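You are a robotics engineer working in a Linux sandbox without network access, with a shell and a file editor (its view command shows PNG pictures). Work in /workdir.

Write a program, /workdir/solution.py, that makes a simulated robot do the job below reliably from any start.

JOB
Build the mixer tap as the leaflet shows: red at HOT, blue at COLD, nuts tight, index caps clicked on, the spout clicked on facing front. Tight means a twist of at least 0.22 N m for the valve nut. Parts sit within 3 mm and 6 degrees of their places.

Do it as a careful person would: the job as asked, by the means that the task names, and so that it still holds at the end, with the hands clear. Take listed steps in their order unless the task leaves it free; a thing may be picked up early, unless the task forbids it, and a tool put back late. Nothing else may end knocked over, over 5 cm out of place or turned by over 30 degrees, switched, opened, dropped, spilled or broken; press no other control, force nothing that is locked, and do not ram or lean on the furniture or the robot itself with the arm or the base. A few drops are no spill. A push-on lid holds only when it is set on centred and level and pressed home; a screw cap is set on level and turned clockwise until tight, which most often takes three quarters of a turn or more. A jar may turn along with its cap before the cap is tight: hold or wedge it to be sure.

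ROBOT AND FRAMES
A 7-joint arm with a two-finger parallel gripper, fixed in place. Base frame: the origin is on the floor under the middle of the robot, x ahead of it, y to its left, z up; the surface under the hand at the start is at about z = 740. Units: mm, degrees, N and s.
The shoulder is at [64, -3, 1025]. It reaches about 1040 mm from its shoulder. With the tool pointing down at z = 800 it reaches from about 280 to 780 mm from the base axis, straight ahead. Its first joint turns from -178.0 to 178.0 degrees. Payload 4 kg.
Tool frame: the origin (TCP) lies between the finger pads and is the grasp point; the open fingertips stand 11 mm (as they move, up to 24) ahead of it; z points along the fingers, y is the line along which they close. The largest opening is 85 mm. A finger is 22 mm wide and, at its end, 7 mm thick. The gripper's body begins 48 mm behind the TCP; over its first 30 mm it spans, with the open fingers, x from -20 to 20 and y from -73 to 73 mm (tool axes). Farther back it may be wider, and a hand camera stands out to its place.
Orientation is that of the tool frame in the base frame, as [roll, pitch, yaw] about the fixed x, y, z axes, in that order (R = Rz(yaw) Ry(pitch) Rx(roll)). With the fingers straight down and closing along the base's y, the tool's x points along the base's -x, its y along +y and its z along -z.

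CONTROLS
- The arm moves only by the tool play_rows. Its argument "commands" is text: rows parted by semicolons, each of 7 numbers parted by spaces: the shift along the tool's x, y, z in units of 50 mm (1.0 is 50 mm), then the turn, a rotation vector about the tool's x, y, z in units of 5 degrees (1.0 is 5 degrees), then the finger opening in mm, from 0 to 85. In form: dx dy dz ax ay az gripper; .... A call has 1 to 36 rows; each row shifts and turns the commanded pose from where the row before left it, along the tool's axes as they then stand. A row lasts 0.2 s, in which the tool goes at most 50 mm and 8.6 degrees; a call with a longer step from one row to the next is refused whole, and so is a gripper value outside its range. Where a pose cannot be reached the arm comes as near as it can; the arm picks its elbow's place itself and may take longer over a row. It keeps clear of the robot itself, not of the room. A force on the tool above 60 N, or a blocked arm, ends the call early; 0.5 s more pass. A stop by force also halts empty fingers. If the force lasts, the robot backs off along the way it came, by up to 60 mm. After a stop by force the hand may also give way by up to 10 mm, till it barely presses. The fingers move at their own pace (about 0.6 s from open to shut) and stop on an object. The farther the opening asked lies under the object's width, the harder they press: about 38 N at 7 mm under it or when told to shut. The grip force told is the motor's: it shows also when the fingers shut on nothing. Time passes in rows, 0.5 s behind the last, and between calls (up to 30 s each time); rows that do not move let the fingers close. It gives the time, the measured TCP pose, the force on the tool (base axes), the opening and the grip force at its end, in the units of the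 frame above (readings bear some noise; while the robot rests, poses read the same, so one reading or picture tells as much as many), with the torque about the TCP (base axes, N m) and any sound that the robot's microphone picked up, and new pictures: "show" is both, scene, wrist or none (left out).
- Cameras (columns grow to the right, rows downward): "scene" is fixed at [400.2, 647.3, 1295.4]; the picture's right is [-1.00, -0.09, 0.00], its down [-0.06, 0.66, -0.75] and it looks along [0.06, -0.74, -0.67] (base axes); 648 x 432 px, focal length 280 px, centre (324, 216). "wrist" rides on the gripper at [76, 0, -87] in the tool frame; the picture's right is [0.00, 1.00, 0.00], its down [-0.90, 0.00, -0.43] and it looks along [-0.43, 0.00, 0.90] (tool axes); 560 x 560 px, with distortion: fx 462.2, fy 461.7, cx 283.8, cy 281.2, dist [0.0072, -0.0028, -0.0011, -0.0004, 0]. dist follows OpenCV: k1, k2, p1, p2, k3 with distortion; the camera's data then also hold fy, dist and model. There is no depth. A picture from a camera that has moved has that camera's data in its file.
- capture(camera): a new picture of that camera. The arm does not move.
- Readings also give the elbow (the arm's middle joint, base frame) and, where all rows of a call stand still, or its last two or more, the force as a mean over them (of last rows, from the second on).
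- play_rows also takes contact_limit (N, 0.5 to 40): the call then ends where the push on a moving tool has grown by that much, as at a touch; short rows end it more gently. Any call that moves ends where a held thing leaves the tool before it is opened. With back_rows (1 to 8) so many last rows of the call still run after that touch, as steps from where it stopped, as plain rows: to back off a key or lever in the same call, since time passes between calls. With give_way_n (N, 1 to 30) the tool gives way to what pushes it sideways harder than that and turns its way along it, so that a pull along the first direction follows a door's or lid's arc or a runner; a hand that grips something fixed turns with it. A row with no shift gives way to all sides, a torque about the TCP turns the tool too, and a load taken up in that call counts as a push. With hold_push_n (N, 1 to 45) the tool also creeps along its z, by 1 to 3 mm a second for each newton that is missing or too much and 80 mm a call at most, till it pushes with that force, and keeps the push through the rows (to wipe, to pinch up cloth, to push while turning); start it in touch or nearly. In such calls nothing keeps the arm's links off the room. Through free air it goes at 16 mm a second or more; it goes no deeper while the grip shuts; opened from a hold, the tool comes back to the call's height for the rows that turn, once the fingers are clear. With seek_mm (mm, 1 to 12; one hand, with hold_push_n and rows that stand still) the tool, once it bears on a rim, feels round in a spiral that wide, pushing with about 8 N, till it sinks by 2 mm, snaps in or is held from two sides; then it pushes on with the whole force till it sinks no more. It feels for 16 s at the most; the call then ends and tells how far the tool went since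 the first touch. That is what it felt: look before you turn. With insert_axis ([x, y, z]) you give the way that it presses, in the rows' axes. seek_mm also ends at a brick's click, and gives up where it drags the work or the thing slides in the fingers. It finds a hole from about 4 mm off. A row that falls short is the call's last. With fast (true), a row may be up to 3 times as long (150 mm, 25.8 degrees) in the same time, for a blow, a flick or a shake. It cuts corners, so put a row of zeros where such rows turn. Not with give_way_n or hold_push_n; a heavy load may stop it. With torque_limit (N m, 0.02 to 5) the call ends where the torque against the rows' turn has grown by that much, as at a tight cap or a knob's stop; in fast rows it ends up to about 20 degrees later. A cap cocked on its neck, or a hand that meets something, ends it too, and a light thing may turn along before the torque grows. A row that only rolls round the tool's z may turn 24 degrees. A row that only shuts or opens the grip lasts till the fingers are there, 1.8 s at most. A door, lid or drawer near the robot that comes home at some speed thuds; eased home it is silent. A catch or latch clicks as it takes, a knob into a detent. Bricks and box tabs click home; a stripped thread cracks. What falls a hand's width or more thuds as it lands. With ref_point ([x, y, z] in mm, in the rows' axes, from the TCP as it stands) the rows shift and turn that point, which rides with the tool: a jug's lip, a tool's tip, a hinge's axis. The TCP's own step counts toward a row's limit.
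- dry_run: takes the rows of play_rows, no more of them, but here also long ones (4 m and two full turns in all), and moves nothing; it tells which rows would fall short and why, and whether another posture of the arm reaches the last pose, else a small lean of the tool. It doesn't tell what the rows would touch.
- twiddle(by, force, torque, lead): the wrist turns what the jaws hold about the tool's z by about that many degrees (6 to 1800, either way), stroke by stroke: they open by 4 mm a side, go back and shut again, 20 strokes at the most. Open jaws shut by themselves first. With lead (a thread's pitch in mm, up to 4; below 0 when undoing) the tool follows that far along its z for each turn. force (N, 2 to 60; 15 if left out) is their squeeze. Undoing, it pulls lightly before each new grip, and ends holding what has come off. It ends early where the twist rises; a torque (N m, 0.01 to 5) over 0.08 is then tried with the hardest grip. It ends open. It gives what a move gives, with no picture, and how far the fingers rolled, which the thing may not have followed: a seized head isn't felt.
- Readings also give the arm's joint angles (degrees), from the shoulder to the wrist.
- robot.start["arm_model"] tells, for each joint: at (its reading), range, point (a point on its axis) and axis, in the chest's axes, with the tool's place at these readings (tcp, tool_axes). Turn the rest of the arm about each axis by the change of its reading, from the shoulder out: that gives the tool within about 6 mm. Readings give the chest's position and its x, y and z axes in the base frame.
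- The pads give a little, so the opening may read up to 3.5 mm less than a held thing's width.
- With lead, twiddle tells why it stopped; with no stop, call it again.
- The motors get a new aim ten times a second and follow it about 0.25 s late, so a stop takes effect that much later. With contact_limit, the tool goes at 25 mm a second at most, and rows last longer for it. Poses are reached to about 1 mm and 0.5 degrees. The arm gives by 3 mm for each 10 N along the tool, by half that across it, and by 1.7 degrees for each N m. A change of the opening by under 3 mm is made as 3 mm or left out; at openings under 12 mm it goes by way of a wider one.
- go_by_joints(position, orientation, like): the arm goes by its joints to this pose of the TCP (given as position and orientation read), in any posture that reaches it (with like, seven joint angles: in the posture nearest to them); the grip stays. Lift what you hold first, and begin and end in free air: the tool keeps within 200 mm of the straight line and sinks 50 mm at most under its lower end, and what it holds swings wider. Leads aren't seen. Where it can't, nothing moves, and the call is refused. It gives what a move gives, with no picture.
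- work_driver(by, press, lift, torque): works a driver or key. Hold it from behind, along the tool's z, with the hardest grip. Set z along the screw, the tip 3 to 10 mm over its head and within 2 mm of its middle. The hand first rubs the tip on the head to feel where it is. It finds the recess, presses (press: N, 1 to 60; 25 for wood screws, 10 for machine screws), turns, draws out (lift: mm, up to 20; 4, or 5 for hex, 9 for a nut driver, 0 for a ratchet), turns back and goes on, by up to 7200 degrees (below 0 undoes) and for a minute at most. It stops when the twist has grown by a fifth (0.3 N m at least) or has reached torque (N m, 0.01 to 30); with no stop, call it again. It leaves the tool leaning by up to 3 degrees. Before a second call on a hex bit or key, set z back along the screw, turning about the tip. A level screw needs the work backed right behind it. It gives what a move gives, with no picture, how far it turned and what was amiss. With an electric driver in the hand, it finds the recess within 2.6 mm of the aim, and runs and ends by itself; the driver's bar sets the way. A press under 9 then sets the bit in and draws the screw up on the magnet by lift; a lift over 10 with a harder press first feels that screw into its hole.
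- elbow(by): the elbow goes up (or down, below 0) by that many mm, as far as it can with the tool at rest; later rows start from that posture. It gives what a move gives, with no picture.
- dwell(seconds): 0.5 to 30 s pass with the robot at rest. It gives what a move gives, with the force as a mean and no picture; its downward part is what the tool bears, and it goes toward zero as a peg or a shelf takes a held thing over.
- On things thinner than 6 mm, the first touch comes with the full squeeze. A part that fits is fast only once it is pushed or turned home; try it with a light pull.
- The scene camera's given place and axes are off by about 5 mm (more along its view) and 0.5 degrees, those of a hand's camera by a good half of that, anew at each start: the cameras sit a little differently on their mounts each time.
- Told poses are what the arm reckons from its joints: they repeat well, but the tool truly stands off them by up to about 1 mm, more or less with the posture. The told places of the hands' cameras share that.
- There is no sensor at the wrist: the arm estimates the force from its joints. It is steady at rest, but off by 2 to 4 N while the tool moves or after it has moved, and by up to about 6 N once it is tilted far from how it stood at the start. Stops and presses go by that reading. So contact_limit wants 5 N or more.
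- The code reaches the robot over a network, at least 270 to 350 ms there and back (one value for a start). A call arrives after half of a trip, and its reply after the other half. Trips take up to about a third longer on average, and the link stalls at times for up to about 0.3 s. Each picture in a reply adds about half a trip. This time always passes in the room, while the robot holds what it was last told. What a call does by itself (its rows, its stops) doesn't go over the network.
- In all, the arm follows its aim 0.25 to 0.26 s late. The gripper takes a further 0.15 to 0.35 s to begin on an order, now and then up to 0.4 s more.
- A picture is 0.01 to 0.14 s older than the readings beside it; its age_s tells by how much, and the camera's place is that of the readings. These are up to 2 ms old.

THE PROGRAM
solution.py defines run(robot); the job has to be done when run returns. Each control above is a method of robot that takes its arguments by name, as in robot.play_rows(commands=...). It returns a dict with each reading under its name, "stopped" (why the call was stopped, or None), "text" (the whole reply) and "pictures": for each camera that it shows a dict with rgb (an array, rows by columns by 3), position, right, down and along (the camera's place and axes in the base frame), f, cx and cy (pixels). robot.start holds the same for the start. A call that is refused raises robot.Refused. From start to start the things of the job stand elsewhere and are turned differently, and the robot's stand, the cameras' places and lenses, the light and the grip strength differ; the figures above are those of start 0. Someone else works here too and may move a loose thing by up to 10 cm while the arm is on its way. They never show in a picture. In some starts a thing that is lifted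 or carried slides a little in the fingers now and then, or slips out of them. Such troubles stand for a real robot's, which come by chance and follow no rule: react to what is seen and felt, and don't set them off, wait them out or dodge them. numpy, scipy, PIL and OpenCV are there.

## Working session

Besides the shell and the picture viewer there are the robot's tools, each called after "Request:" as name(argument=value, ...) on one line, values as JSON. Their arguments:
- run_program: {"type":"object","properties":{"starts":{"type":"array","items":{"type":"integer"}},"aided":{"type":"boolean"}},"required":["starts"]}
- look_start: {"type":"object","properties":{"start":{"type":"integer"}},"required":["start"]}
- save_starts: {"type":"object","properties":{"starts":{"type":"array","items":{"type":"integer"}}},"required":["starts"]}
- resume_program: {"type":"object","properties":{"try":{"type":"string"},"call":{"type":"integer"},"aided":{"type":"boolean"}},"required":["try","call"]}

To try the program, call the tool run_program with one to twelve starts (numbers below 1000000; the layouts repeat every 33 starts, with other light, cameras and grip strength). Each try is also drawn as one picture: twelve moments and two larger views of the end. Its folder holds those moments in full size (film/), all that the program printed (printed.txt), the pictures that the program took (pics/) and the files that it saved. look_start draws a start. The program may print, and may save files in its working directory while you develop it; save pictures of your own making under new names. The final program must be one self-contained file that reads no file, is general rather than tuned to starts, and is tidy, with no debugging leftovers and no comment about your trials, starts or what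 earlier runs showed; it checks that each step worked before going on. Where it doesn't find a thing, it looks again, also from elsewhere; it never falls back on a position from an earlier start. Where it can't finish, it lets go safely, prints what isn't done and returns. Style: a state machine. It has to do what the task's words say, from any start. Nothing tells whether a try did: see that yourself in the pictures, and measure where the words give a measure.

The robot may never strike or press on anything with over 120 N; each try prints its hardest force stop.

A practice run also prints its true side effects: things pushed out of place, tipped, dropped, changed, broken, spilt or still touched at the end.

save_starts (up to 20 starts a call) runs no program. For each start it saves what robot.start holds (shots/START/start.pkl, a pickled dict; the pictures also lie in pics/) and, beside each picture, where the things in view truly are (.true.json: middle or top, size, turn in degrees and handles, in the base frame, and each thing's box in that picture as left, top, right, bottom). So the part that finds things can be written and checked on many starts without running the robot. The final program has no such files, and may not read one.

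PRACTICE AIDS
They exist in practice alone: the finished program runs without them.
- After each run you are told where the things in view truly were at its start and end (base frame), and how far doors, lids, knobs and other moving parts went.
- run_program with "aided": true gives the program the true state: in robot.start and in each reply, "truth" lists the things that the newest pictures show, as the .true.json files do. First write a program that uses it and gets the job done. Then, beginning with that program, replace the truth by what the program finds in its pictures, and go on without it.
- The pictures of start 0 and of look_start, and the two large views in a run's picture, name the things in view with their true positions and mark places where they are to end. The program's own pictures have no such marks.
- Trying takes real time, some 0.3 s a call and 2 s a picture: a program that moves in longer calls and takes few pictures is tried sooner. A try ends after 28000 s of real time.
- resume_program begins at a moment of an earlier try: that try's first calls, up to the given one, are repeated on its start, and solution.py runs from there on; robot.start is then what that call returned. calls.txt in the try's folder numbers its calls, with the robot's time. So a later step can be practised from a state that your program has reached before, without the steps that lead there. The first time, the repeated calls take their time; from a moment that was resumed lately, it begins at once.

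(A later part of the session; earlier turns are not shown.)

View /workdir/view/s.png

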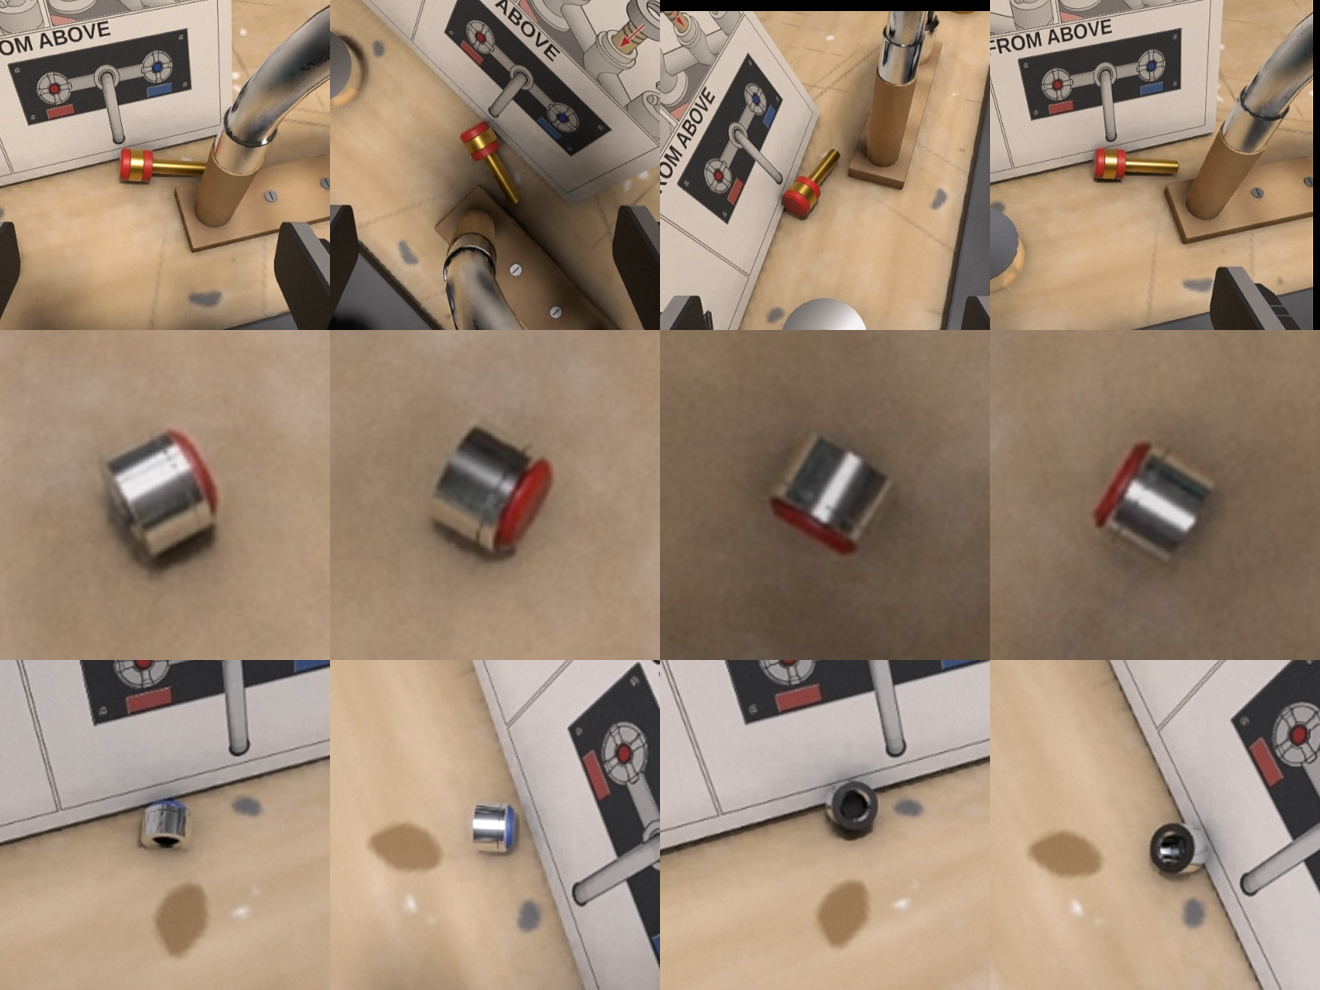

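```bash
cd /workdir; cat src/10_head.py src/20_parts.py src/30_arm.py
```

```text
"""Builds the mixer tap in the leaflet's order.

The hand camera finds the tap's plate, is calibrated on it and then finds every part.
A state machine takes the parts one by one through find, grasp, carry, fit and check.
Units are mm, degrees, N and N m; poses are (position, rotation matrix) in the base frame.
"""
import itertools
from dataclasses import dataclass

import cv2
import numpy as np
from scipy.optimize import least_squares
from scipy.spatial.transform import Rotation

BENCH = 740.0
UP = np.array([0.0, 0.0, 1.0])


# ---------------------------------------------------------------- geometry

def wrap(angle, period=360.0):
    return (angle + period / 2) % period - period / 2


def turn(vector):
    """Rotation matrix of a rotation vector in degrees."""
    return cv2.Rodrigues(np.radians(np.asarray(vector, float)))[0]


def turn_vector(matrix):
    return Rotation.from_matrix(matrix).as_rotvec(degrees=True)


def about_z(angle):
    return turn([0, 0, angle])


def about_x(angle):
    return turn([angle, 0, 0])


def about_y(angle):
    return turn([0, angle, 0])


def bearing(vector):
    return float(np.degrees(np.arctan2(vector[1], vector[0])))


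def unit(vector):
    return vector / np.linalg.norm(vector, axis=-1, keepdims=True)


def at_height(point, z):
    return np.array([point[0], point[1], z], float)


def apart(a, b):
    """Level distance between two points."""
    return float(np.hypot(a[0] - b[0], a[1] - b[1]))


def apart3(a, b):
    """Distance between the positions of two poses."""
    return float(np.linalg.norm(a[0] - b[0]))


def attitude(heading, lean=0.0):
    """Fingers down and the camera towards `heading`; the fingertips lean that way too."""
    return about_z(heading) @ about_y(-lean) @ np.diag([1.0, -1.0, -1.0])


def line(start, end, step, angle_step=6.0):
    """Poses from one pose (left out) straight to another, in steps no longer than given."""
    shift, spin = end[0] - start[0], turn_vector(start[1].T @ end[1])
    n = int(np.ceil(max(np.linalg.norm(shift) / step, np.linalg.norm(spin) / angle_step, 1)))
    return [(start[0] + shift * k / n, start[1] @ turn(spin * k / n)) for k in range(1, n + 1)]


# ---------------------------------------------------------------- the tap and its parts

@dataclass(frozen=True)
class Kind:
    """A kind of part. Heights count from its foot, those of its place on the tap from the bench."""
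    name: str
    shape: tuple    # (radius, top) of the upright cylinders that enclose it
    rims: tuple     # (height, radius) of the level circles that show from above
    width: float    # gap of the fingers on it
    tips: float     # height of the fingertips on it
    entry: float    # height of its foot where it would stick if it were off centre
    seat: float     # height of its foot where it comes to rest
    straddle: float  # gap at which the fingertips land on its top once it is fitted
    colour: str = ""

    @property
    def height(self):
        return max(top for _, top in self.shape)

    @property
    def waist(self):
        """The height at which it is gripped when it has fallen."""
        return RISER - 9 if self.name == "spout" else self.shape[0][1] / 2

    @property
    def girth(self):
        """The gap of the fingers on it when it has fallen."""
        return self.width if self.name == "spout" else 2 * self.shape[0][0] - 0.5

    @property
    def clicks(self):
        return self.name.endswith(("cap", "spout"))

    def level_rims(self, foot=0.0):
        return [(0, 0, foot + height, radius) for height, radius in self.rims]


RED_VALVE, BLUE_VALVE = (Kind(f"{colour} valve", ((11.2, 20), (5, 62)), ((20, 11), (61.5, 4.4)),
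                              10, 28, 74, 54, 0, colour) for colour in ("red", "blue"))
NUT = Kind("valve nut", ((20.6, 16),), ((16, 20.5), (16, 5.2)), 40.3, 3, 103, 68, 18)
SHROUD = Kind("valve shroud", ((25.2, 26),), ((26, 24.9), (26, 5.5)), 49, 8, 92, 60, 18)
HANDLE = Kind("cross handle", ((29, 21),), ((21, 11.4), (21, 5.3)), 33, 5, 116, 86, 16)
RED_CAP, BLUE_CAP = (Kind(f"{colour} index cap", ((9.5, 14),), ((13, 8.5),), 18.9, 3, 116, 107.3, 0, colour)
                     for colour in ("red", "blue"))
RING = Kind("bearing ring", ((17.6, 9),), ((9, 17.6), (8.5, 10.8)), 34.6, 2, 110, 68, 26)
COLLAR = Kind("spout collar", ((22, 14),), ((14, 21.8), (14, 11)), 43.8, 3, 110, 68, 28)
SPOUT = Kind("spout", ((14.5, 34), (10, 99)), (), 19.6, 70, 110, 82, 0)

STEPS = [(RED_VALVE, "hot"), (BLUE_VALVE, "cold"), (NUT, "hot"), (NUT, "cold"),
         (SHROUD, "hot"), (SHROUD, "cold"), (HANDLE, "hot"), (HANDLE, "cold"),
         (RED_CAP, "hot"), (BLUE_CAP, "cold"), (RING, "middle"), (COLLAR, "middle"), (SPOUT, "middle")]
SMALL_KINDS = [RED_VALVE, BLUE_VALVE, NUT, SHROUD, HANDLE, RED_CAP, BLUE_CAP, RING, COLLAR]

# The body in the frame of its plate: x to the back, y to the left. Rims are (x, y, height, radius).
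SOCKET_Y, PLATE_HEIGHT = 90.0, 12.0
SOCKET_RIMS = [(0, 0, 74, 16), (0, 0, 74, 12.5), (0, 0, 60, 25)]
SPIGOT_RIMS = [(0, 0, 110, 8.5), (0, 0, 68, 22)]
PLATE_SCREWS = [(x, y, 13, 4) for x in (-42, 42) for y in (-138, 138)]
BODY_RIMS = ([(0, y, h, r) for y in (-SOCKET_Y, SOCKET_Y) for _, _, h, r in SOCKET_RIMS]
             + SPIGOT_RIMS + PLATE_SCREWS)
LABEL = (-43.0, 11.0)      # x and height of the HOT and COLD labels
ARM_HEIGHT = 11.7          # of a handle's four arms
NUT_PITCH, NUT_TRAVEL, NUT_TORQUE = 1.5, 5.0, 0.35

# The spout rises from its foot and arches over along its y axis; its stand is measured from that foot.
STAND_HEIGHT, RISER, ARCH = 12.0, 99.0, 60.4

LEAFLET_WIDTH, LEAFLET_HEIGHT, LEAFLET_SLOPE = 420.0, 265.0, 0.45


def column(x, y, radius, top, foot=0.0):
    """Obstacles are upright blocks with round corners: x, y, radius, foot, top, half sides and yaw."""
    return x, y, radius, foot, top, 0, 0, 0


def slab(xs, ys, top):
    return np.mean(xs), np.mean(ys), 0, -20, top, np.ptp(xs) / 2, np.ptp(ys) / 2, 0


def on_arch(bend):
    """The middle of the spout's tube where it has bent by this angle."""
    return np.array([0, ARCH, RISER]) - about_x(-bend) @ [0, ARCH, 0]


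def part_blocks(kind):
    """A part as blocks about its own foot; the spout's arch runs along y."""
    blocks = [column(0, 0, radius, top) for radius, top in kind.shape]
    if kind is SPOUT:
        blocks += [column(x, y, 10.5, z + 10, z - 10) for x, y, z in map(on_arch, range(10, 181, 10))]
        blocks.append(column(0, 2 * ARCH, 13, 100, 70))
    return blocks


BODY_BLOCKS = ([slab((-55, 55), (-150, 150), PLATE_HEIGHT), slab((-13, 13), (-70, 70), 55)]
               + [column(0, y, r, top) for y in (-SOCKET_Y, SOCKET_Y) for r, top in ((25, 60), (16.5, 74))]
               + [column(0, 0, 22, 68), column(0, 0, 10.5, 110)])
STAND_BLOCKS = [slab((-25, 25), (-25, 145), 0), column(0, 0, 10, 28), column(0, 2 * ARCH, 13, 74)]
LEAFLET_BLOCKS = [slab((LEAFLET_SLOPE * (top - 20) - 6, 190), (-8 - LEAFLET_WIDTH / 2, LEAFLET_WIDTH / 2 + 8), top)
                  for top in np.arange(25, LEAFLET_HEIGHT + 1, 20)]


@dataclass(eq=False)
class Thing:
    """Where something stands: the middle of its foot and its turn about the upright."""
    place: np.ndarray
    yaw: float = 0.0
    kind: Kind = None
    score: float = 0.0

    def point(self, offset):
        return self.place + np.asarray(offset, float) @ about_z(self.yaw).T

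    def local(self, point):
        return (point - self.place) @ about_z(self.yaw)

    def blocks(self, blocks):
        """Blocks in the thing's own frame, carried over to the base frame."""
        blocks = np.array(blocks, float)
        blocks[:, :2] = self.point(blocks[:, :3] * [1, 1, 0])[:, :2]
        blocks[:, 3:5] += self.place[2]
        blocks[:, 7] += self.yaw
        return blocks
# ---------------------------------------------------------------- the arm and the hand

CAMERA_AT = np.array([76.0, 0.0, -87.0])
CAMERA_LEAN = 25.4
PAD_WIDTH = 22.0


def fingertip(gap):
    """How far the fingertips stand ahead of the TCP; they swing on an arc as they open."""
    return 24.4 - 57 + np.sqrt(57 ** 2 - (max(gap - 10, 0) / 2) ** 2)


def hand_spheres(gap):
    """The fingers, gripper, camera and wrist as spheres (x, y, z, radius) in the tool frame."""
    half, tip = gap / 2, fingertip(gap)
    chain = np.array([[half + 3.5, tip - 3.5, 3.5], [half + 6.5, tip - 11, 6.5], [half + 7, tip - 34, 7],
                      [half + 18, tip - 48, 11], [max(54, half + 19), -71, 12], [25, -90, 14]])
    links = np.vstack([np.linspace(a, b, 3, endpoint=False) for a, b in zip(chain, chain[1:])])
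    spheres = [(edge * (12 - r if z > tip - 20 else 7.5), side * y, z, r)
               for y, z, r in links for side in (-1, 1) for edge in (-1, 1)]
    spheres += [(0, y, -68, 21) for y in (-20, 0, 20)]
    spheres += [(0, 0, z, 39.5) for z in range(-118, -240, -18)] + [(0, 0, z, 48) for z in (-265, -290, -315)]
    spheres += [(80, 0, -97, 19), (52, 0, -110, 11), (-40, 0, -93, 17), (-40, 0, -107, 17)]
    spheres += [(56, y, -147, 17) for y in (-31, -10, 10, 31)]
    return np.array(spheres, float)


class Kinematics:
    """The arm as a shoulder, an elbow and a wrist: enough to judge reach and to choose postures."""

    def __init__(self, start):
        model = start["arm_model"]
        axes, origin = np.array(start["chest axes"]), np.array(start["chest position"])
        points = np.array(model["point"] + [model["tcp"]]) @ axes + origin
        self.shoulder = at_height(points[0], points[1][2])
        self.upper, self.fore, self.hand = (np.linalg.norm(points[b] - points[a])
                                            for a, b in ((1, 3), (3, 5), (5, 7)))
        self.limits = np.array(model["range"]) + np.outer([8, 8, 8, 12, 8, 6, 22], [1, -1])

    def azimuth(self, point):
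        return bearing(np.asarray(point)[:2] - self.shoulder[:2])

    def joints(self, pose):
        """Joint angles with the elbow up, or None where the pose is not comfortably reached."""
        wrist = pose[0] - self.hand * pose[1][:, 2] - self.shoulder
        span = np.linalg.norm(wrist)
        bend = (span ** 2 - self.upper ** 2 - self.fore ** 2) / (2 * self.upper * self.fore)
        if abs(bend) >= 1:
            return None
        q4 = np.arccos(bend)
        q2 = np.arccos(wrist[2] / span) - np.arctan2(self.fore * np.sin(q4), self.upper + self.fore * bend)
        q1, q2, q4 = bearing(wrist), np.degrees(q2), np.degrees(q4)
        m = (about_z(q1) @ about_y(q2 + q4)).T @ pose[1] @ about_z(180)
        q5 = -wrap(bearing(m[:, 2]), 180)
        m = about_z(q5) @ m
        q6 = np.degrees(np.arctan2(m[0, 2], m[2, 2]))
        q7 = -bearing((about_y(-q6) @ m)[:, 0])
        q = np.array([q1, q2, 0.0, q4, q5, q6, q7])
        return q if np.all((q > self.limits[:, 0]) & (q < self.limits[:, 1])) else None

    def pose(self, q):
        upper = about_z(q[0]) @ about_y(q[1])
        fore = upper @ about_z(-q[2]) @ about_y(q[3])
        tool = fore @ about_z(-q[4]) @ about_y(q[5]) @ about_z(180 - q[6])
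        return self.shoulder + self.upper * upper[:, 2] + self.fore * fore[:, 2] + self.hand * tool[:, 2], tool

    def swing(self, start, q0, end, q1):
        """The poses passed when the joints go evenly from one posture to another."""
        off0, off1 = start[0] - self.pose(q0)[0], end[0] - self.pose(q1)[0]
        n = int(max(np.abs(q1 - q0).max() / 6, np.linalg.norm(end[0] - start[0]) / 12, 2))
        poses = []
        for t in np.linspace(0, 1, n + 1):
            position, rotation = self.pose(q0 + t * (q1 - q0))
            poses.append((position + (1 - t) * off0 + t * off1, rotation))
        return poses

    def eased(self, pose):
        """The pose, leaning outwards or inwards as far as the reach demands; None if that does not help."""
        axis = about_z(self.azimuth(pose[0])) @ [0, -1 if apart(pose[0], self.shoulder) > 450 else 1, 0]
        for lean in range(0, 31, 2):
            candidate = pose[0], turn(lean * axis) @ pose[1]
            if self.joints(candidate) is not None:
                return candidate
        return None


def clearance(poses, spheres, blocks):
    """Least gap, up to 40 mm, between spheres that ride on the tool and upright blocks."""
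    centres = np.concatenate([spheres[:, :3] @ r.T + p for p, r in poses])
    radii = np.tile(spheres[:, 3], len(poses))
    low = centres[:, 2] - radii < blocks[:, 4].max() + 40
    centres, radii = centres[low], radii[low]
    if not len(centres):
        return 40.0
    margin = blocks[:, 2:3] + np.hypot(blocks[:, 5:6], blocks[:, 6:7]) + 90
    near = np.all((blocks[:, :2] > centres[:, :2].min(0) - margin)
                  & (blocks[:, :2] < centres[:, :2].max(0) + margin), axis=1)
    x, y, radius, foot, top, half_x, half_y, yaw = blocks[near].T
    offset = (centres[:, 0:1] - x + 1j * (centres[:, 1:2] - y)) * np.exp(-1j * np.radians(yaw))
    level = np.hypot(np.maximum(np.abs(offset.real) - half_x, 0), np.maximum(np.abs(offset.imag) - half_y, 0))
    upright = np.maximum(centres[:, 2:3] - top, foot - centres[:, 2:3])
    gaps = np.hypot(np.maximum(level - radius, 0), np.maximum(upright, 0)) - radii[:, None]
    return float(gaps.min(initial=40.0))


class Dropped(Exception):
    """The held part has left the fingers."""


class Trouble(Exception):
    """A step did not go as planned; the message says how."""


class Hand:
    """Moves the robot. Rows are relative, so it keeps track of the commanded pose."""

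    def __init__(self, robot):
        self.robot = robot
        self.reading = robot.start
        self.aim = self.pose
        self.opening = 85.0
        self.snapped = False

    @property
    def pose(self):
        rotation = Rotation.from_euler("xyz", self.reading["orientation"], degrees=True)
        return np.array(self.reading["position"], float), rotation.as_matrix()

    @property
    def joints(self):
        return np.array(self.reading["joint angles"], float)

    @property
    def gap(self):
        return self.reading["finger_gap"]

    @property
    def force(self):
        return np.array(self.reading.get("mean force", self.reading["ft_force"]), float)

    def take(self, reply):
        """Notes a reply and returns why the call stopped, if it did."""
        self.reading = reply
        self.snapped |= any(word in reply["text"].partition("heard")[2] for word in ("snap", "click"))
        stopped = reply["stopped"]
        if stopped:
            self.aim = self.pose
            if "left the tool" in stopped:
                raise Dropped("it slipped out of the fingers")
        return stopped

    def play(self, poses, **options):
        """Goes through the poses, one a row. Returns why it stopped early, or None."""
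        for first in range(0, len(poses), 36):
            path, rows = [self.aim] + poses[first:first + 36], []
            for (p, r), (position, rotation) in zip(path, path[1:]):
                row = [*(r.T @ (position - p) / 50), *(turn_vector(r.T @ rotation) / 5), self.opening]
                rows.append(" ".join(f"{value:.5f}" for value in row))
            reply = self.robot.play_rows(commands=";".join(rows), **options)
            self.aim = path[-1]
            stopped = self.take(reply)
            if stopped and "on the row's line" in stopped:
                self.aim = min((pose for a, b in zip(path, path[1:]) for pose in line(a, b, 0.2)),
                               key=lambda pose: np.linalg.norm(pose[0] - self.pose[0]))
            if stopped:
                return stopped
        return None

    def move(self, pose, step=20.0, rest=1, **options):
        return self.play(line(self.aim, pose, step) + [pose] * rest, **options)

    def shift(self, offset, step=20.0, rest=1, **options):
        return self.move((self.aim[0] + offset, self.aim[1]), step, rest, **options)

    def grip(self, opening):
        self.opening = float(np.clip(opening, 0, 85))
        self.play([self.aim] * 2)

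    def trim(self):
        """After a move through free air: makes up for any drift of the commanded pose."""
        if apart3(self.aim, self.pose) > 1.6:
            goal, self.aim = self.aim, self.pose
            self.move(goal, 6)

    def unload(self):
        """Takes the push off what the hand rests on."""
        self.shift((self.pose[0] - self.aim[0]) * UP, 4)

    def seek(self):
        """Feels round on a rim till the held part sinks."""
        down = -self.aim[1].T @ UP
        self.play([self.aim] * 2, hold_push_n=10, seek_mm=5, insert_axis=down.tolist())
        self.aim = self.pose

    def swing(self, poses, joints):
        """Goes by the joints along these poses; in halves where they bow out too far for one call."""
        points = np.array([position for position, _ in poses])
        chord = np.linspace(points[0], points[-1], len(points))
        if len(poses) > 4 and (np.linalg.norm(points - chord, axis=1).max() > 140
                               or points[:, 2].min() < chord[:, 2].min() - 35):
            half = len(poses) // 2
            middle = self.joints + (joints - self.joints) * half / (len(poses) - 1)
            return self.swing(poses[:half + 1], middle) or self.swing(poses[half:], joints)
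        angles = Rotation.from_matrix(poses[-1][1]).as_euler("xyz", degrees=True)
        try:
            reply = self.robot.go_by_joints(position=points[-1].tolist(), orientation=angles.tolist(),
                                            like=joints.tolist())
        except self.robot.Refused:
            return self.play([pose for a, b in zip(poses, poses[1:]) for pose in line(a, b, 30)] + poses[-1:])
        self.aim = poses[-1]
        return self.take(reply)
```

```bash
cd /workdir; cat src/40_eye.py src/45_find.py
```

```text
# ---------------------------------------------------------------- pictures

EDGE_FLOOR = 0.035      # a change of log brightness per mm below which an edge counts for little


class View:
    """A picture of the hand camera, with the lens's distortion taken out and the fingers masked."""

    def __init__(self, picture, pose, gap, mount):
        self.lens = np.array([[picture["f"], 0, picture["cx"]],
                              [0, picture.get("fy", picture["f"]), picture["cy"]], [0, 0, 1]])
        rgb = np.asarray(picture["rgb"], np.float32)
        self.size = rgb.shape[1::-1]
        maps = cv2.initUndistortRectifyMap(self.lens, np.array(picture.get("dist", [0.0] * 5), float),
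                                           None, self.lens, self.size, cv2.CV_32FC1)
        rgb = cv2.remap(rgb, *maps, cv2.INTER_CUBIC, borderMode=cv2.BORDER_REPLICATE)
        self.light = np.log(cv2.GaussianBlur(np.maximum(rgb, 0), (0, 0), 0.7) + 20)
        u, _, v = np.linalg.svd(np.array([picture[k] for k in ("right", "down", "along")], float))
        self.told = np.array(picture["position"], float), u @ v
        self.remount(mount)
        self.clear = np.zeros(rgb.shape[:2], np.uint8)
        self.clear[3:-3, 3:-3] = 1
        spheres = hand_spheres(gap)
        for side in (-1, 1):
            finger = spheres[(side * spheres[:, 1] > 0) & (spheres[:, 2] > -52)]
            corners = finger[:, None, :3] + finger[:, None, 3:] * np.vstack([np.eye(3), -np.eye(3)])
            self.hide(corners.reshape(-1, 3) @ pose[1].T + pose[0], 27)

    def remount(self, mount):
        """Corrects the told camera pose by a shift and a turn in the camera's own axes."""
        self.position = self.told[0] + mount[:3] @ self.told[1]
        self.axes = turn(mount[3:]) @ self.told[1]

    def project(self, points):
        local = (points - self.position) @ (self.lens @ self.axes).T
        return local[..., :2] / np.maximum(local[..., 2:], 1.0)

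    def sample(self, image, pixels):
        """The image's values at the pixels; zero outside the picture."""
        flat = pixels.reshape(-1, 2).astype(np.float32)
        padded = np.resize(flat, (-(-len(flat) // 1024), 1024, 2))
        values = cv2.remap(image, padded, None, cv2.INTER_LINEAR)
        return values.reshape(-1, *image.shape[2:])[:len(flat)].reshape(pixels.shape[:-1] + image.shape[2:])

    def hide(self, points, margin=7):
        """Masks the outline of a convex body."""
        hull = cv2.convexHull(np.clip(self.project(points), -3000, 3000).round().astype(np.int32))
        cv2.fillConvexPoly(self.clear, hull, 0)
        cv2.polylines(self.clear, [hull], True, 0, margin)

    def middle(self):
        """The point of the bench in the middle of the picture."""
        return self.position + self.axes[2] * (BENCH - self.position[2]) / self.axes[2, 2]

    def level(self, image, centre, half):
        """The image on the level plane through `centre`: a square of 1 mm cells, x along its rows."""
        corner = centre - [half, half, 0] - self.position
        to_picture = self.lens @ self.axes @ np.column_stack([[1, 0, 0], [0, 1, 0], corner])
        return cv2.warpPerspective(image, to_picture, (2 * half + 1,) * 2,
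                                   flags=cv2.INTER_LINEAR | cv2.WARP_INVERSE_MAP)


def edge_field(light, clear, floor):
    """Edge directions as cosine and sine of the doubled angle, weighted up to 1 whatever their contrast."""
    dx, dy = (cv2.Sobel(light, cv2.CV_32F, *order, scale=1 / 8) for order in ((1, 0), (0, 1)))
    xx, yy, xy = (cv2.transform(a * b, np.ones((1, 3))) for a, b in ((dx, dx), (dy, dy), (dx, dy)))
    strongest = cv2.dilate(xx + yy, np.ones((5, 5), np.uint8))
    weight = clear / (np.sqrt((xx + yy) * strongest) + floor ** 2)
    return (xx - yy) * weight, 2 * xy * weight


class Patch:
    """A square of the bench in one view. It scores where level circles lie, whatever their contrast."""

    def __init__(self, view, centre, half):
        self.view, self.centre, self.half = view, at_height(centre, BENCH), int(half)
        pixels_per_mm = view.lens[0, 0] / np.linalg.norm(self.centre - view.position)
        self.light = cv2.GaussianBlur(view.light, (0, 0), max(0.3, 0.45 * (pixels_per_mm - 1)))
        self.levels = {}

    def at(self, offset):
        """Edges, colours and the unmasked cells on a shifted level."""
        key = tuple(np.round(offset, 1))
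        if key not in self.levels:
            light = self.view.level(self.light, self.centre + offset, self.half)
            clear = self.view.level(self.view.clear, self.centre + offset, self.half)
            clear = cv2.erode(clear, np.ones((3, 3), np.uint8))
            self.levels[key] = *edge_field(light, clear, EDGE_FLOOR), light, clear
        return self.levels[key]

    @staticmethod
    def ring(inner, outer):
        """Weights that sum to 1 over a ring, and the angle of each cell."""
        n = int(outer + 2)
        y, x = np.mgrid[-n:n + 1, -n:n + 1]
        weight = np.clip(np.minimum(np.hypot(x, y) - inner, outer - np.hypot(x, y)) + 1, 0, 1)
        return weight / weight.sum(), np.arctan2(y, x)

    @staticmethod
    def match(image, kernel):
        return cv2.filter2D(image.astype(np.float32), -1, kernel, borderType=cv2.BORDER_CONSTANT)

    def rim(self, offset, radius):
        cosine, sine = self.at(offset)[:2]
        weight, angle = self.ring(radius, radius)
        return self.match(cosine, weight * np.cos(2 * angle)) + self.match(sine, weight * np.sin(2 * angle))

    def rims(self, rims, yaw=0.0):
        """Mean score of rims (x, y, height, radius) of a thing that is turned by yaw."""
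        scores = [self.rim(about_z(yaw) @ rim[:3], rim[3]) for rim in np.array(rims, float)]
        return np.mean([(score + cv2.dilate(score, np.ones((3, 3), np.uint8))) / 2 for score in scores], axis=0)

    def tint(self, colour, height, inner, outer):
        """The share of a ring that has this colour."""
        light, clear = self.at([0, 0, height])[2:]
        return self.match(tinted(light, colour) * clear, self.ring(inner, outer)[0])

    def spokes(self, height, inner, outer):
        """How strongly four spokes show; a complex score whose phase is four times their direction."""
        cosine, sine = self.at([0, 0, height])[:2]
        weight, angle = self.ring(inner, outer)
        total = 0
        for part, wave in ((1, np.cos(4 * angle)), (1j, np.sin(4 * angle))):
            total = total - part * (self.match(cosine, weight * wave * np.cos(2 * angle))
                                    + self.match(sine, weight * wave * np.sin(2 * angle)))
        return total

    def peaks(self, score, least):
        """(score, cell, place on the bench) of the local maxima, best first."""
        rows, columns = np.nonzero((score >= least) & (score == cv2.dilate(score, np.ones((15, 15), np.uint8))))
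        found = [(float(score[r, c]), (r, c), self.centre + [c - self.half, r - self.half, 0])
                 for r, c in zip(rows, columns)]
        return sorted(found, key=lambda peak: -peak[0])


def tinted(light, colour):
    """How surely each pixel is red or blue, from 0 to 1."""
    red, green, blue = np.moveaxis(light, -1, 0)
    excess = red - 2 * green + blue - 0.15 if colour == "red" else blue - red - 0.1
    if colour == "red":
        excess = np.minimum(excess, red - green - 0.15)
    return np.clip(excess / 0.15, 0, 1)


def rim_points(rims):
    """Points round rims (x, y, height, radius), and the outward direction at each."""
    points, outward = [], []
    for x, y, height, radius in rims:
        angles = np.linspace(0, 2 * np.pi, int(np.clip(4 * radius, 24, 64)), endpoint=False)
        outward.append(np.column_stack([np.cos(angles), np.sin(angles), 0 * angles]))
        points.append([x, y, height] + radius * outward[-1])
    return np.vstack(points), np.vstack(outward)


def find_edges(view, points, outward, reach):
    """The strongest edge within `reach` mm across a rim at each point: its pixel, normal and weight."""
    pixels = view.project(points)
    tangent = view.project(points + np.cross(UP, outward)) - pixels
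    normal = unit(tangent[:, ::-1] * [1, -1])
    scale = view.lens[0, 0] / np.linalg.norm(points.mean(0) - view.position)
    steps = np.arange(-1, 1.01, 1 / 12) * (max(reach * scale, 1.5) + 0.5)
    across = pixels[:, None] + steps[:, None] * normal[:, None]

    def slope(direction):
        ahead, behind = (view.sample(view.light, across + k * direction[:, None]) for k in (0.7, -0.7))
        return np.sum((ahead - behind) ** 2, axis=-1)

    strength = np.sqrt(np.maximum(slope(normal) - slope(unit(tangent)), 0))
    best = np.clip(strength.argmax(1), 1, len(steps) - 2)
    before, peak, after = (strength[np.arange(len(best)), best + k] for k in (-1, 0, 1))
    shift = steps[best] + (steps[1] - steps[0]) * np.clip(
        (before - after) / np.minimum(2 * (before - 2 * peak + after), -1e-6), -1, 1)
    seen = view.sample(view.clear, across).min(1) * (peak >= np.maximum(before, after))
    return pixels + shift[:, None] * normal, normal, seen * np.clip(peak / 0.15, 0, 1) ** 2


def adjust(views, model, guess, spread, reaches=(3.0, 1.5, 1.0, 0.7)):
    """Fits parameters so that a model's rims lie on the edges in the views.

    model(parameters, view) gives the rims' points and outward directions; `spread` says how far
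    each parameter may be off its guess. Returns them and the share of the points that found an edge.
    """
    guess, spread = np.array(guess, float), np.array(spread, float)
    best = guess
    for reach in reaches:
        edges = [find_edges(view, *model(best, view), reach) for view in views]

        def misses(parameters):
            return [np.sum((view.project(model(parameters, view)[0]) - pixels) * normal, axis=1)
                    for view, (pixels, normal, _) in zip(views, edges)]

        weights = np.concatenate([weight for _, _, weight in edges])
        best = least_squares(lambda x: np.r_[np.concatenate(misses(x)) * weights, 0.3 * (x - guess) / spread],
                             best, loss="cauchy", f_scale=0.4 + 0.3 * reach, x_scale=spread, max_nfev=8).x
    return best, float(np.mean(weights * (np.abs(np.concatenate(misses(best))) < 1.2)))


# ---------------------------------------------------------------- finding things in pictures

SURE = 0.42     # least score of a sighting


def part_scores(patch, kind, foot=0.0):
    """How well each cell of a patch shows a part of this kind standing upright: 0 to 1."""
    cues = [patch.rims([rim]) for rim in kind.level_rims(foot)]
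    top = foot + kind.rims[0][0]
    if kind is HANDLE:
        cues = [(cues[0] + cues[1]) / 2, np.minimum(6 * np.abs(patch.spokes(foot + ARM_HEIGHT, 14, 24)), 1)]
    elif kind in (RED_VALVE, BLUE_VALVE):
        cues.append(np.minimum(1.4 * patch.tint(kind.colour, top, 6.5, 9.5), 1))
    elif kind.colour:
        cues.append(patch.tint(kind.colour, top, 0, 6) ** 3 * (1 - 4 * patch.tint(kind.colour, top, 11.5, 13)))
    else:
        cues = [cues[0] * (0.6 + 0.4 * cues[1])]
    return np.prod(np.maximum(cues, 0), axis=0) ** (1 / len(cues))


def strongest(things):
    """Of things that claim the same spot, only the best seen is kept."""
    kept = []
    for thing in sorted(things, key=lambda t: -t.score):
        if all(apart(thing.place, k.place) > 0.75 * (thing.kind.shape[0][0] + k.kind.shape[0][0]) for k in kept):
            kept.append(thing)
    return kept


def find_parts(view, half):
    """The small parts that stand on the bench in a view, each to about a millimetre."""
    patch = Patch(view, view.middle(), half)
    found = strongest([Thing(place, 0.0, kind, score) for kind in SMALL_KINDS
                       for score, _, place in patch.peaks(part_scores(patch, kind), SURE)])
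    for part in found:
        if part.kind is HANDLE:
            part.yaw = handle_yaw(view, part.place)
    return found


def find_again(view, part):
    """The part near where it was, measured on its rims, or None. Here a faint sight of it is enough."""
    patch = Patch(view, part.place, 55)
    for _, _, place in patch.peaks(part_scores(patch, part.kind), 0.55 * SURE):
        if apart(place, part.place) < 20:
            place = locate(view, Thing(place), part.kind.level_rims())
            return Thing(place, handle_yaw(view, place) if part.kind is HANDLE else 0.0)
    return None


def handle_yaw(view, foot):
    spokes = Patch(view, foot, 30).spokes(foot[2] - BENCH + ARM_HEIGHT, 14, 24)
    return float(np.degrees(np.angle(spokes[30, 30])) / 4)


def locate(view, thing, rims, spread=(3, 3, 0.01)):
    """The thing's place, refined on its rims."""
    points, outward = rim_points(rims)
    points, outward = thing.point(points), outward @ about_z(thing.yaw).T
    return thing.place + adjust([view], lambda x, _: (points + x, outward), np.zeros(3), spread)[0]


def find_sockets(view):
    patch = Patch(view, view.middle(), 340)
    return [place for _, _, place in patch.peaks(patch.rims(SOCKET_RIMS), 0.45)[:4]]


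def plate_between(first, second):
    """The plate that two sockets would stand on, its front towards the robot."""
    middle, across = (first + second) / 2, bearing(first - second) + 90
    return Thing(middle, wrap(across - bearing(middle), 180) + bearing(middle))


def hot_side(view, tap):
    """The side of the red label (+1 left, -1 right), or None if the two labels do not show."""
    for hot in (1, -1):
        shares = []
        for colour, side in (("red", hot), ("blue", -hot)):
            label = tap.point([(LABEL[0] + x, side * SOCKET_Y + y, LABEL[1])
                               for x in range(-8, 9, 2) for y in range(-18, 19, 2)])
            shares.append(tinted(view.sample(view.light, view.project(label)), colour).mean())
        if np.mean(shares) > 0.17:
            return hot
    return None


def find_leaflet(views, tap):
    """The middle of the leaflet's lower edge and the way it leans, or None. Paper is greyer than wood."""
    front = tap.point([(x, y, 0) for x in range(-200, -70, 10) for y in range(-200, 201, 10)])
    maps = []
    for view in views:
        warmth = cv2.blur(view.light[..., 0] - view.light[..., 2], (5, 5))
        maps.append((warmth, view.project(front)))
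    wood = np.median(np.concatenate([view.sample(warmth, pixels)[view.sample(view.clear, pixels) > 0]
                                     for view, (warmth, pixels) in zip(views, maps)]))
    paper = [np.clip((wood - 0.14 - warmth) / 0.06, -1, 1) * view.clear for view, (warmth, _) in zip(views, maps)]
    half = LEAFLET_WIDTH / 2
    outline = ([((LEAFLET_SLOPE * 15, y, 15), (-15, y, 0)) for y in np.linspace(15 - half, half - 15, 12)]
               + [((LEAFLET_SLOPE * z, side * (half - 12), z), (LEAFLET_SLOPE * z, side * (half + 12), z))
                  for side in (-1, 1) for z in (15, 40, 65, 90)])
    inside, outside = np.array(outline, float).transpose(1, 0, 2)

    def best_fit(xs, ys, yaws):
        places = tap.point([(x, y, 0) for x in xs for y in ys])
        fits = []
        for yaw in yaws:
            within, without = (places[:, None] + points @ about_z(yaw).T for points in (inside, outside))
            score = sum((view.sample(image, view.project(within)) - view.sample(image, view.project(without)))
                        .mean(1) for view, image in zip(views, paper))
            near = score >= score.max() - 0.03
            fits.append(Thing(places[near].mean(0), yaw, score=score.max()))
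        return max(fits, key=lambda thing: thing.score)

    rough = best_fit(np.arange(0, 420, 14), np.arange(-600, 601, 14), tap.yaw + np.arange(-30, 31, 4))
    x, y, _ = tap.local(rough.place)
    steps = np.arange(-21, 22, 3)
    leaflet = best_fit(x + steps, y + steps, rough.yaw + np.arange(-4, 4.1, 1))
    return leaflet if leaflet.score > 1 else None


def calibrate(views, tap):
    """Fits the camera's mount and the tap's place together. Returns the mount, the tap and the fit's share."""
    points, outward = rim_points(BODY_RIMS)

    def model(x, view):
        view.remount(x[4:])
        rotation = about_z(x[3])
        return points @ rotation.T + x[:3], outward @ rotation.T

    x, share = adjust(views, model, [*tap.place, tap.yaw] + [0] * 6, [3, 3, 1, 1, 3, 3, 3, 0.3, 0.3, 0.3],
                      (7, 6, 5, 4, 3, 2, 1.5, 1, 0.7))
    return x[4:], Thing(x[:3], x[3]), share
```

```bash
cd /workdir; cat src/46_outline.py src/48_world.py
```

```text
# ---------------------------------------------------------------- parts in any posture

SPACING = 3.0   # between the points of an outline
# An outline is a table of points: place, tangent, two normals of which one must face the camera by
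# the given cosine, that cosine, the sideways offset of a silhouette, and whether it is a spot of colour.


def circle(height, radius, facing, side=0, least=0.0, y=0.0, painted=0):
    """A level circle that shows from above (facing 1) or below (-1) and, with `side`, on its near half."""
    angles = np.linspace(0, 2 * np.pi, int(2 * np.pi * radius / SPACING) + 1, endpoint=False)
    return [(radius * c, y + radius * s, height, -s, c, 0, 0, 0, facing, side * c, side * s, 0, least, 0, painted)
            for c, s in zip(np.cos(angles), np.sin(angles))]


def rod(start, end, radius):
    """The two silhouette lines of a round bar."""
    start, end = np.array(start, float), np.array(end, float)
    n = int(np.ceil(np.linalg.norm(end - start) / SPACING))
    return [(*(start + (end - start) * (k + 0.5) / n), *unit(end - start), *[0] * 6, -1, offset, 0)
            for k in range(n) for offset in {radius, -radius}]


def barrel(foot, top, radius, y=0.0):
    return (rod((0, y, foot), (0, y, top), radius)
            + circle(foot, radius, -1, 1, y=y) + circle(top, radius, 1, 1, y=y))


def cup(radius, height, hole, mouth, *inside):
    """A round part with a hole in its top and a mouth below; `inside` is a circle that shows through that."""
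    return (barrel(0, height, radius) + circle(height, hole, 1, least=0.2) + circle(0, mouth, -1, least=0.2)
            + (circle(*inside, -1, least=0.6) if inside else []))


def spout_outline(radius=9.8):
    path = [(0, 0, 38), *map(on_arch, np.linspace(0, 180, 32))]
    return (barrel(0, 34, 14.5) + barrel(77, 100, 11.3, 2 * ARCH)
            + [point for a, b in zip(path, path[1:]) for point in rod(a, b, radius)])


def outline(kind):
    if kind in (RED_VALVE, BLUE_VALVE):
        return (barrel(0, 20, 11) + rod((0, 0, 22), (0, 0, 62), 4.6) + circle(62, 4.6, 1, 1)
                + circle(6, 11, 0, 1, 0.2) + circle(14, 11, 0, 1, 0.2) + circle(17, 11, 0, 1, 0.4, painted=1))
    if kind.colour:
        return (barrel(0, 11.5, 9.5) + circle(0, 6.4, -1, least=0.2) + circle(13, 8.5, 1, 1)
                + circle(12.7, 7.8, 0.7, 1, 0.3, painted=1))
    if kind is HANDLE:
        arms = [np.array([[r, 0, ARM_HEIGHT] for r in (13, 20, 23, 26)]) @ about_z(a) for a in (0, 90, 180, 270)]
        return cup(11.4, 21, 5.3, 6.9) + [point for a, b, c, d in arms for point in rod(a, b, 3.7) + rod(c, d, 4.7)]
    if kind is SPOUT:
        return spout_outline(7.0)       # when it lies, its sides mirror the bench and it seems thinner
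    return cup(*{NUT: (20.6, 16, 5.5, 17.9, 11.5, 6.5), SHROUD: (24.9, 26, 5.7, 22.5, 22, 5.5),
                 RING: (17.6, 9, 10.8, 10.8), COLLAR: (22, 14, 10.9, 18.3, 10, 11.5)}[kind])


@dataclass
class Fallen:
    """A part in any posture: the middle of its foot and its axes."""
    kind: Kind
    foot: np.ndarray
    axes: np.ndarray
    score: float = 0.0

    @classmethod
    def like(cls, thing):
        return cls(thing.kind, thing.place, about_z(thing.yaw))

    @property
    def tilt(self):
        return float(np.degrees(np.arccos(np.clip(self.axes[2, 2], -1, 1))))

    def flipped(self):
        return Fallen(self.kind, self.foot + self.kind.height * self.axes[:, 2], self.axes @ about_y(180), self.score)

    @property
    def spots(self):
        return self.foot + np.array(outline(self.kind))[:, :3] @ self.axes.T

    @property
    def waist(self):
        return self.foot + self.kind.waist * self.axes[:, 2]


class Matcher:
    """Scores poses of an outline by how well it lies along the edges in some views."""

    def __init__(self, points, views, colour=""):
        self.points, self.views = np.array(points, np.float32), views
        self.fields = [np.dstack([*edge_field(view.light, view.clear, 0.025),
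                                  tinted(view.light, colour) * view.clear, view.clear]) for view in views]
        self.blurred = {}

    def score(self, places, axes, blur):
        """Edges found, less a toll on those looked for, as a share of the outline; edges are blurred in mm."""
        table, total = self.points, 0
        if blur not in self.blurred:
            sigmas = [blur * view.lens[0, 0] / (view.position[2] - BENCH) for view in self.views]
            self.blurred[blur] = [cv2.GaussianBlur(field, (0, 0), sigma) * np.float32([np.hypot(1, sigma)] * 2 + [1, 1])
                                  for field, sigma in zip(self.fields, sigmas)]
        for view, field in zip(self.views, self.blurred[blur]):
            eye = np.einsum("mi,mij->mj", view.position - places, axes).astype(np.float32)
            to_picture = (view.lens @ view.axes @ axes).astype(np.float32).transpose(0, 2, 1)
            rays = table[:, :3] - eye[:, None]
            if table[:, 13].any():
                rays += table[:, 13:14] * unit(np.cross(table[:, 3:6], rays))
            local, ahead = rays @ to_picture, table[:, 3:6] @ to_picture
            pixels = local[..., :2] / np.maximum(local[..., 2:], 1)
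            u, v = np.moveaxis(ahead[..., :2] - pixels * ahead[..., 2:], -1, 0) / np.float32(view.lens[0, 0])
            cosine, sine, tint, clear = np.moveaxis(view.sample(field, pixels), -1, 0)
            length = np.hypot(u, v) + 1e-6
            found = np.where(table[:, 14], 2 * tint, ((v * v - u * u) * cosine - 2 * u * v * sine) / length)
            facing = np.maximum(unit(eye) @ table[:, 6:9].T, unit(eye) @ table[:, 9:12].T) > table[:, 12]
            total = total + np.mean(facing * (found - 0.25 * length * clear), axis=1)
        return total / len(self.views)

    def best(self, places, axes, count):
        """The poses that score best on blurred edges."""
        scores = [self.score(places[k:k + 1000], axes[k:k + 1000], 2) for k in range(0, len(places), 1000)]
        return [(places[k], axes[k]) for k in np.argsort(-np.concatenate(scores))[:count]]

    def lowest(self, axes):
        """How far the outline reaches below its origin."""
        return -(axes[..., 2, :] @ self.points[:, :3].T).min(-1)

    def polish(self, poses, spread):
        """Improves each pose by random steps that shrink; `spread` is three shifts and three turns."""
        random, middle = np.random.default_rng(0), self.points[:, :3].mean(0)
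        places, axes = map(np.array, zip(*poses))
        for blur, scale in zip(np.repeat([2, 1, 0.3], 6), np.geomspace(1.2, 0.08, 18)):
            shape = len(places), 32, 6
            steps = random.normal(size=shape) * spread * scale * (random.random(shape) < 0.6)
            steps[:, 0] = 0
            turns = Rotation.from_rotvec(steps[..., 3:].reshape(-1, 3), degrees=True).as_matrix()
            turned = turns.reshape(-1, 32, 3, 3) @ axes[:, None]
            moved = (places + axes @ middle)[:, None] + steps[..., :3] - turned @ middle
            scores = self.score(moved.reshape(-1, 3), turned.reshape(-1, 3, 3), blur).reshape(-1, 32)
            scores -= 0.02 * np.maximum(BENCH - 1.5 + self.lowest(turned) - moved[..., 2], 0)
            best = np.arange(len(places)), scores.argmax(1)
            places, axes = moved[best], turned[best]
        return list(zip(scores[best], zip(places, axes)))


def find_pose(kind, views, near, guesses=()):
    """The pose of a part that covers about this place and rests in any way on the bench or the plate."""
    matcher, random = Matcher(outline(kind), views, kind.colour), np.random.default_rng(0)
    spots, fits, spout = matcher.points[:, :3], [], kind is SPOUT
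    swing = 1.2 if spout else 2.7       # the turn that moves the outline by a millimetre

    def seeds(tilt, scatter, n):
        angles = np.column_stack([random.uniform(0, 360, n), random.normal(tilt, scatter, n),
                                  random.normal(180 * (np.arange(n) % 2), scatter if spout else 360)])
        axes = Rotation.from_euler("ZYZ", angles, degrees=True).as_matrix()
        anchors = random.choice(spots, n) * (1 if spout else random.random((n, 1)) ** [1, 1, 0])
        places = near + random.normal(0, 5, (n, 3)) - np.einsum("mij,mj->mi", axes, anchors)
        places[:, 2] = BENCH + PLATE_HEIGHT * (random.random(n) < 0.33) + matcher.lowest(axes)
        return matcher.best(places, axes, 12 if spout else 6)

    def askew(poses, spread):
        """Free fits, which have to be clearly better than those in a plain resting posture."""
        return [(score - (0.045 if spout else 0.025), pose)
                for score, pose in matcher.polish(poses, np.repeat([spread, swing * spread], 3))]

    def best():
        return max(fits, key=lambda fit: fit[0])

    for tilt, scatter, n in [(91.7, 0, 20000)] if spout else [(0, 0, 1500), (180, 0, 1500), (92, 2, 5000)]:
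        fits += matcher.polish(seeds(tilt, scatter, n), [3, 3, 0.5, scatter, scatter, 3 * swing])
    free = seeds(90, 15, 20000) if spout else seeds(90, 45, 4000)
    fits += askew([*free, *(pose for _, pose in fits[::3]), *guesses], 3)
    again = Fallen(kind, *best()[1]) if spout else Fallen(kind, *best()[1]).flipped()
    fits += askew([(again.foot, again.axes)] * 3, 1.5)
    return Fallen(kind, *best()[1], best()[0])


def fit_upright(points, views, things, spread):
    """The best of these upright poses of an outline, improved within a spread of shift, height and yaw."""
    matcher = Matcher(points, views)
    poses = matcher.best(*map(np.array, zip(*((thing.place, about_z(thing.yaw)) for thing in things))), 4)
    score, (place, axes) = max(matcher.polish(poses, [spread[0], spread[0], spread[1], 0, 0, spread[2]]),
                               key=lambda fit: fit[0])
    return Thing(place, bearing(axes[:, 0]), SPOUT, score)


def stand_outline():
    """The spout and the board that it stands on, from the spout's foot."""
    corners = [(-25, -25, 0), (25, -25, 0), (25, 145, 0), (-25, 145, 0)]
    return (spout_outline() + circle(1, 3.7, 1, y=40) + circle(1, 3.7, 1, y=80)
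            + [point for a, b in zip(corners, corners[1:] + corners[:1]) for point in rod(a, b, 0)])


def spout_on_stand(views, guess):
    """The spout on its stand near a guess, or None. Its y axis points to the outlet."""
    spout = fit_upright(stand_outline(), views, [guess], (1.5, 0, 0.5))
    return spout if spout.score > 0.06 else None


def find_stand(views, tap):
    """The spout on its stand behind the tap, or None."""
    places = tap.point([(x, y, STAND_HEIGHT) for x in range(80, 260, 4) for y in range(-300, 301, 4)])
    things = [Thing(place, tap.yaw + side) for place in places for side in (0, 180)]
    return spout_on_stand(views, fit_upright(stand_outline()[::3], views, things, (2, 0, 1)))


def find_changes(views, earlier, grid):
    """The places, on a grid of points, where the views show edges that earlier ones do not; best first."""
    def contrast(light):
        return np.linalg.norm(np.dstack([cv2.Sobel(light, cv2.CV_32F, *order, scale=1 / 8)
                                         for order in ((1, 0), (0, 1))]), axis=-1)

    total, count = 0, 0.5
    for view, before in zip(views, earlier):
        corners = view.middle() + [(x, y, 0) for x in (-200, 200) for y in (-200, 200)]
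        warp = cv2.getPerspectiveTransform(*(np.float32(v.project(corners)) for v in (before, view)))
        known, clear = (cv2.warpPerspective(image, warp, view.size) for image in (contrast(before.light), before.clear))
        new = np.clip((contrast(view.light) - 1.3 * cv2.dilate(known, np.ones((3, 3), np.uint8))) / 0.05 - 0.4, 0, 1)
        clear = np.float32(clear * view.clear)
        total = total + view.sample(cv2.GaussianBlur(new * clear, (0, 0), 10), view.project(grid))
        count = count + view.sample(cv2.GaussianBlur(clear, (0, 0), 10), view.project(grid))
    change = total / count
    peaks = (change > 0.09) & (change == cv2.dilate(change, np.ones((15, 15), np.uint8)))
    return grid[peaks][np.argsort(-change[peaks])]


# ---------------------------------------------------------------- what is known of the bench

class World:
    """The tap, the spout's stand, the leaflet, the loose parts and the parts already fitted."""

    def __init__(self):
        self.tap = self.stand = self.leaflet = None
        self.hot_side = 1
        self.loose = []
        self.fitted = []
        self.upright = []       # places of loose parts that are known to stand the right way up

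    def station(self, name, height=0.0):
        side = {"hot": self.hot_side, "middle": 0, "cold": -self.hot_side}[name]
        return self.tap.point([0, side * SOCKET_Y, height])

    def seated(self, kind, name):
        """A part as it is to end on the tap. The spout's outlet then points to the front."""
        return Thing(self.station(name, kind.seat), self.tap.yaw + 90, kind)

    def blocks(self, without=None):
        """Everything that stands on the bench but for one part, as blocks in the base frame."""
        fixed = ((self.tap, BODY_BLOCKS), (self.stand, STAND_BLOCKS), (self.leaflet, LEAFLET_BLOCKS))
        groups = [thing.blocks(blocks) for thing, blocks in fixed if thing]
        groups += [part.blocks(part_blocks(part.kind)) for part in self.loose + self.fitted
                   if not (without and part.kind is without.kind and apart(part.place, without.place) < 6)]
        return np.vstack(groups + [[column(0, 0, 1500, BENCH - 100)]])

    def top(self, name):
        """How high a station reaches with what is fitted on it."""
        return max(top for x, y, _, _, top, *_ in self.blocks() if apart((x, y), self.station(name)) < 2) - BENCH

    def around(self, part):
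        """The blocks but for a part and what it sits on, which the fingers are made to pass closely."""
        blocks = self.blocks(without=part)
        under = (np.hypot(*(blocks[:, :2] - part.place[:2]).T) < 2) | (
            (blocks[:, 4] < part.place[2]) & (blocks[:, 2] == 0))
        return blocks[~under]

    def open_bench(self, place):
        """Whether a loose part can stand here: not on the plate, the stand or the leaflet."""
        taken = ((self.tap, (-60, -155), (60, 155)), (self.stand, (-30, -30), (30, 150)),
                 (self.leaflet, (0, -LEAFLET_WIDTH / 2), (400, LEAFLET_WIDTH / 2)))
        return not any(thing and np.all((thing.local(place)[:2] > low) & (thing.local(place)[:2] < high))
                       for thing, low, high in taken)

    def trusts(self, part):
        return any(apart(part.place, place) < 6 for place in self.upright)

    def clear_spot(self, kind, spots):
        """Forgets the loose parts that were taken to stand where a part with these outline spots is."""
        def free(place):
            return np.hypot(*(np.atleast_2d(spots) - place)[:, :2].T).min() > 12.5

        self.loose = [part for part in self.loose if free(part.place) and not part.kind is kind is SPOUT]
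        self.upright = [place for place in self.upright if free(place)]

    def sightings(self, view, half=340):
        """The loose parts in a view. The tap and the leaflet's drawings are masked first."""
        for name in ("hot", "middle", "cold"):
            view.hide(self.station(name) + rim_points([(0, 0, 13, 26), (0, 0, 90, 26), (0, 0, 120, 12)])[0])
        if self.leaflet:
            view.hide(self.leaflet.point([(LEAFLET_SLOPE * z + 10, side * (LEAFLET_WIDTH / 2 - 10), z)
                                          for z in (0, min(LEAFLET_HEIGHT, 0.6 * (view.position[2] - BENCH)))
                                          for side in (-1, 1)]))
        return [part for part in find_parts(view, half) if self.open_bench(part.place)]

    def take_stock(self, views):
        """Replaces the small loose parts by those in these views."""
        seen = [part for view in views for part in self.sightings(view)]
        support = [sum(other.score for other in seen if other.kind is part.kind and apart(other.place, part.place) < 6)
                   for part in seen]
        for part, total in zip(seen, support):
            part.score += 0.2 * (total - part.score)
        self.loose = strongest(seen) + [part for part in self.loose if part.kind is SPOUT]

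    def notice(self, view, half):
        """Adds the parts in a view that stand where none was known."""
        self.loose += [part for part in self.sightings(view, half)
                       if all(apart(part.place, other.place) > 25 for other in self.loose)]
```

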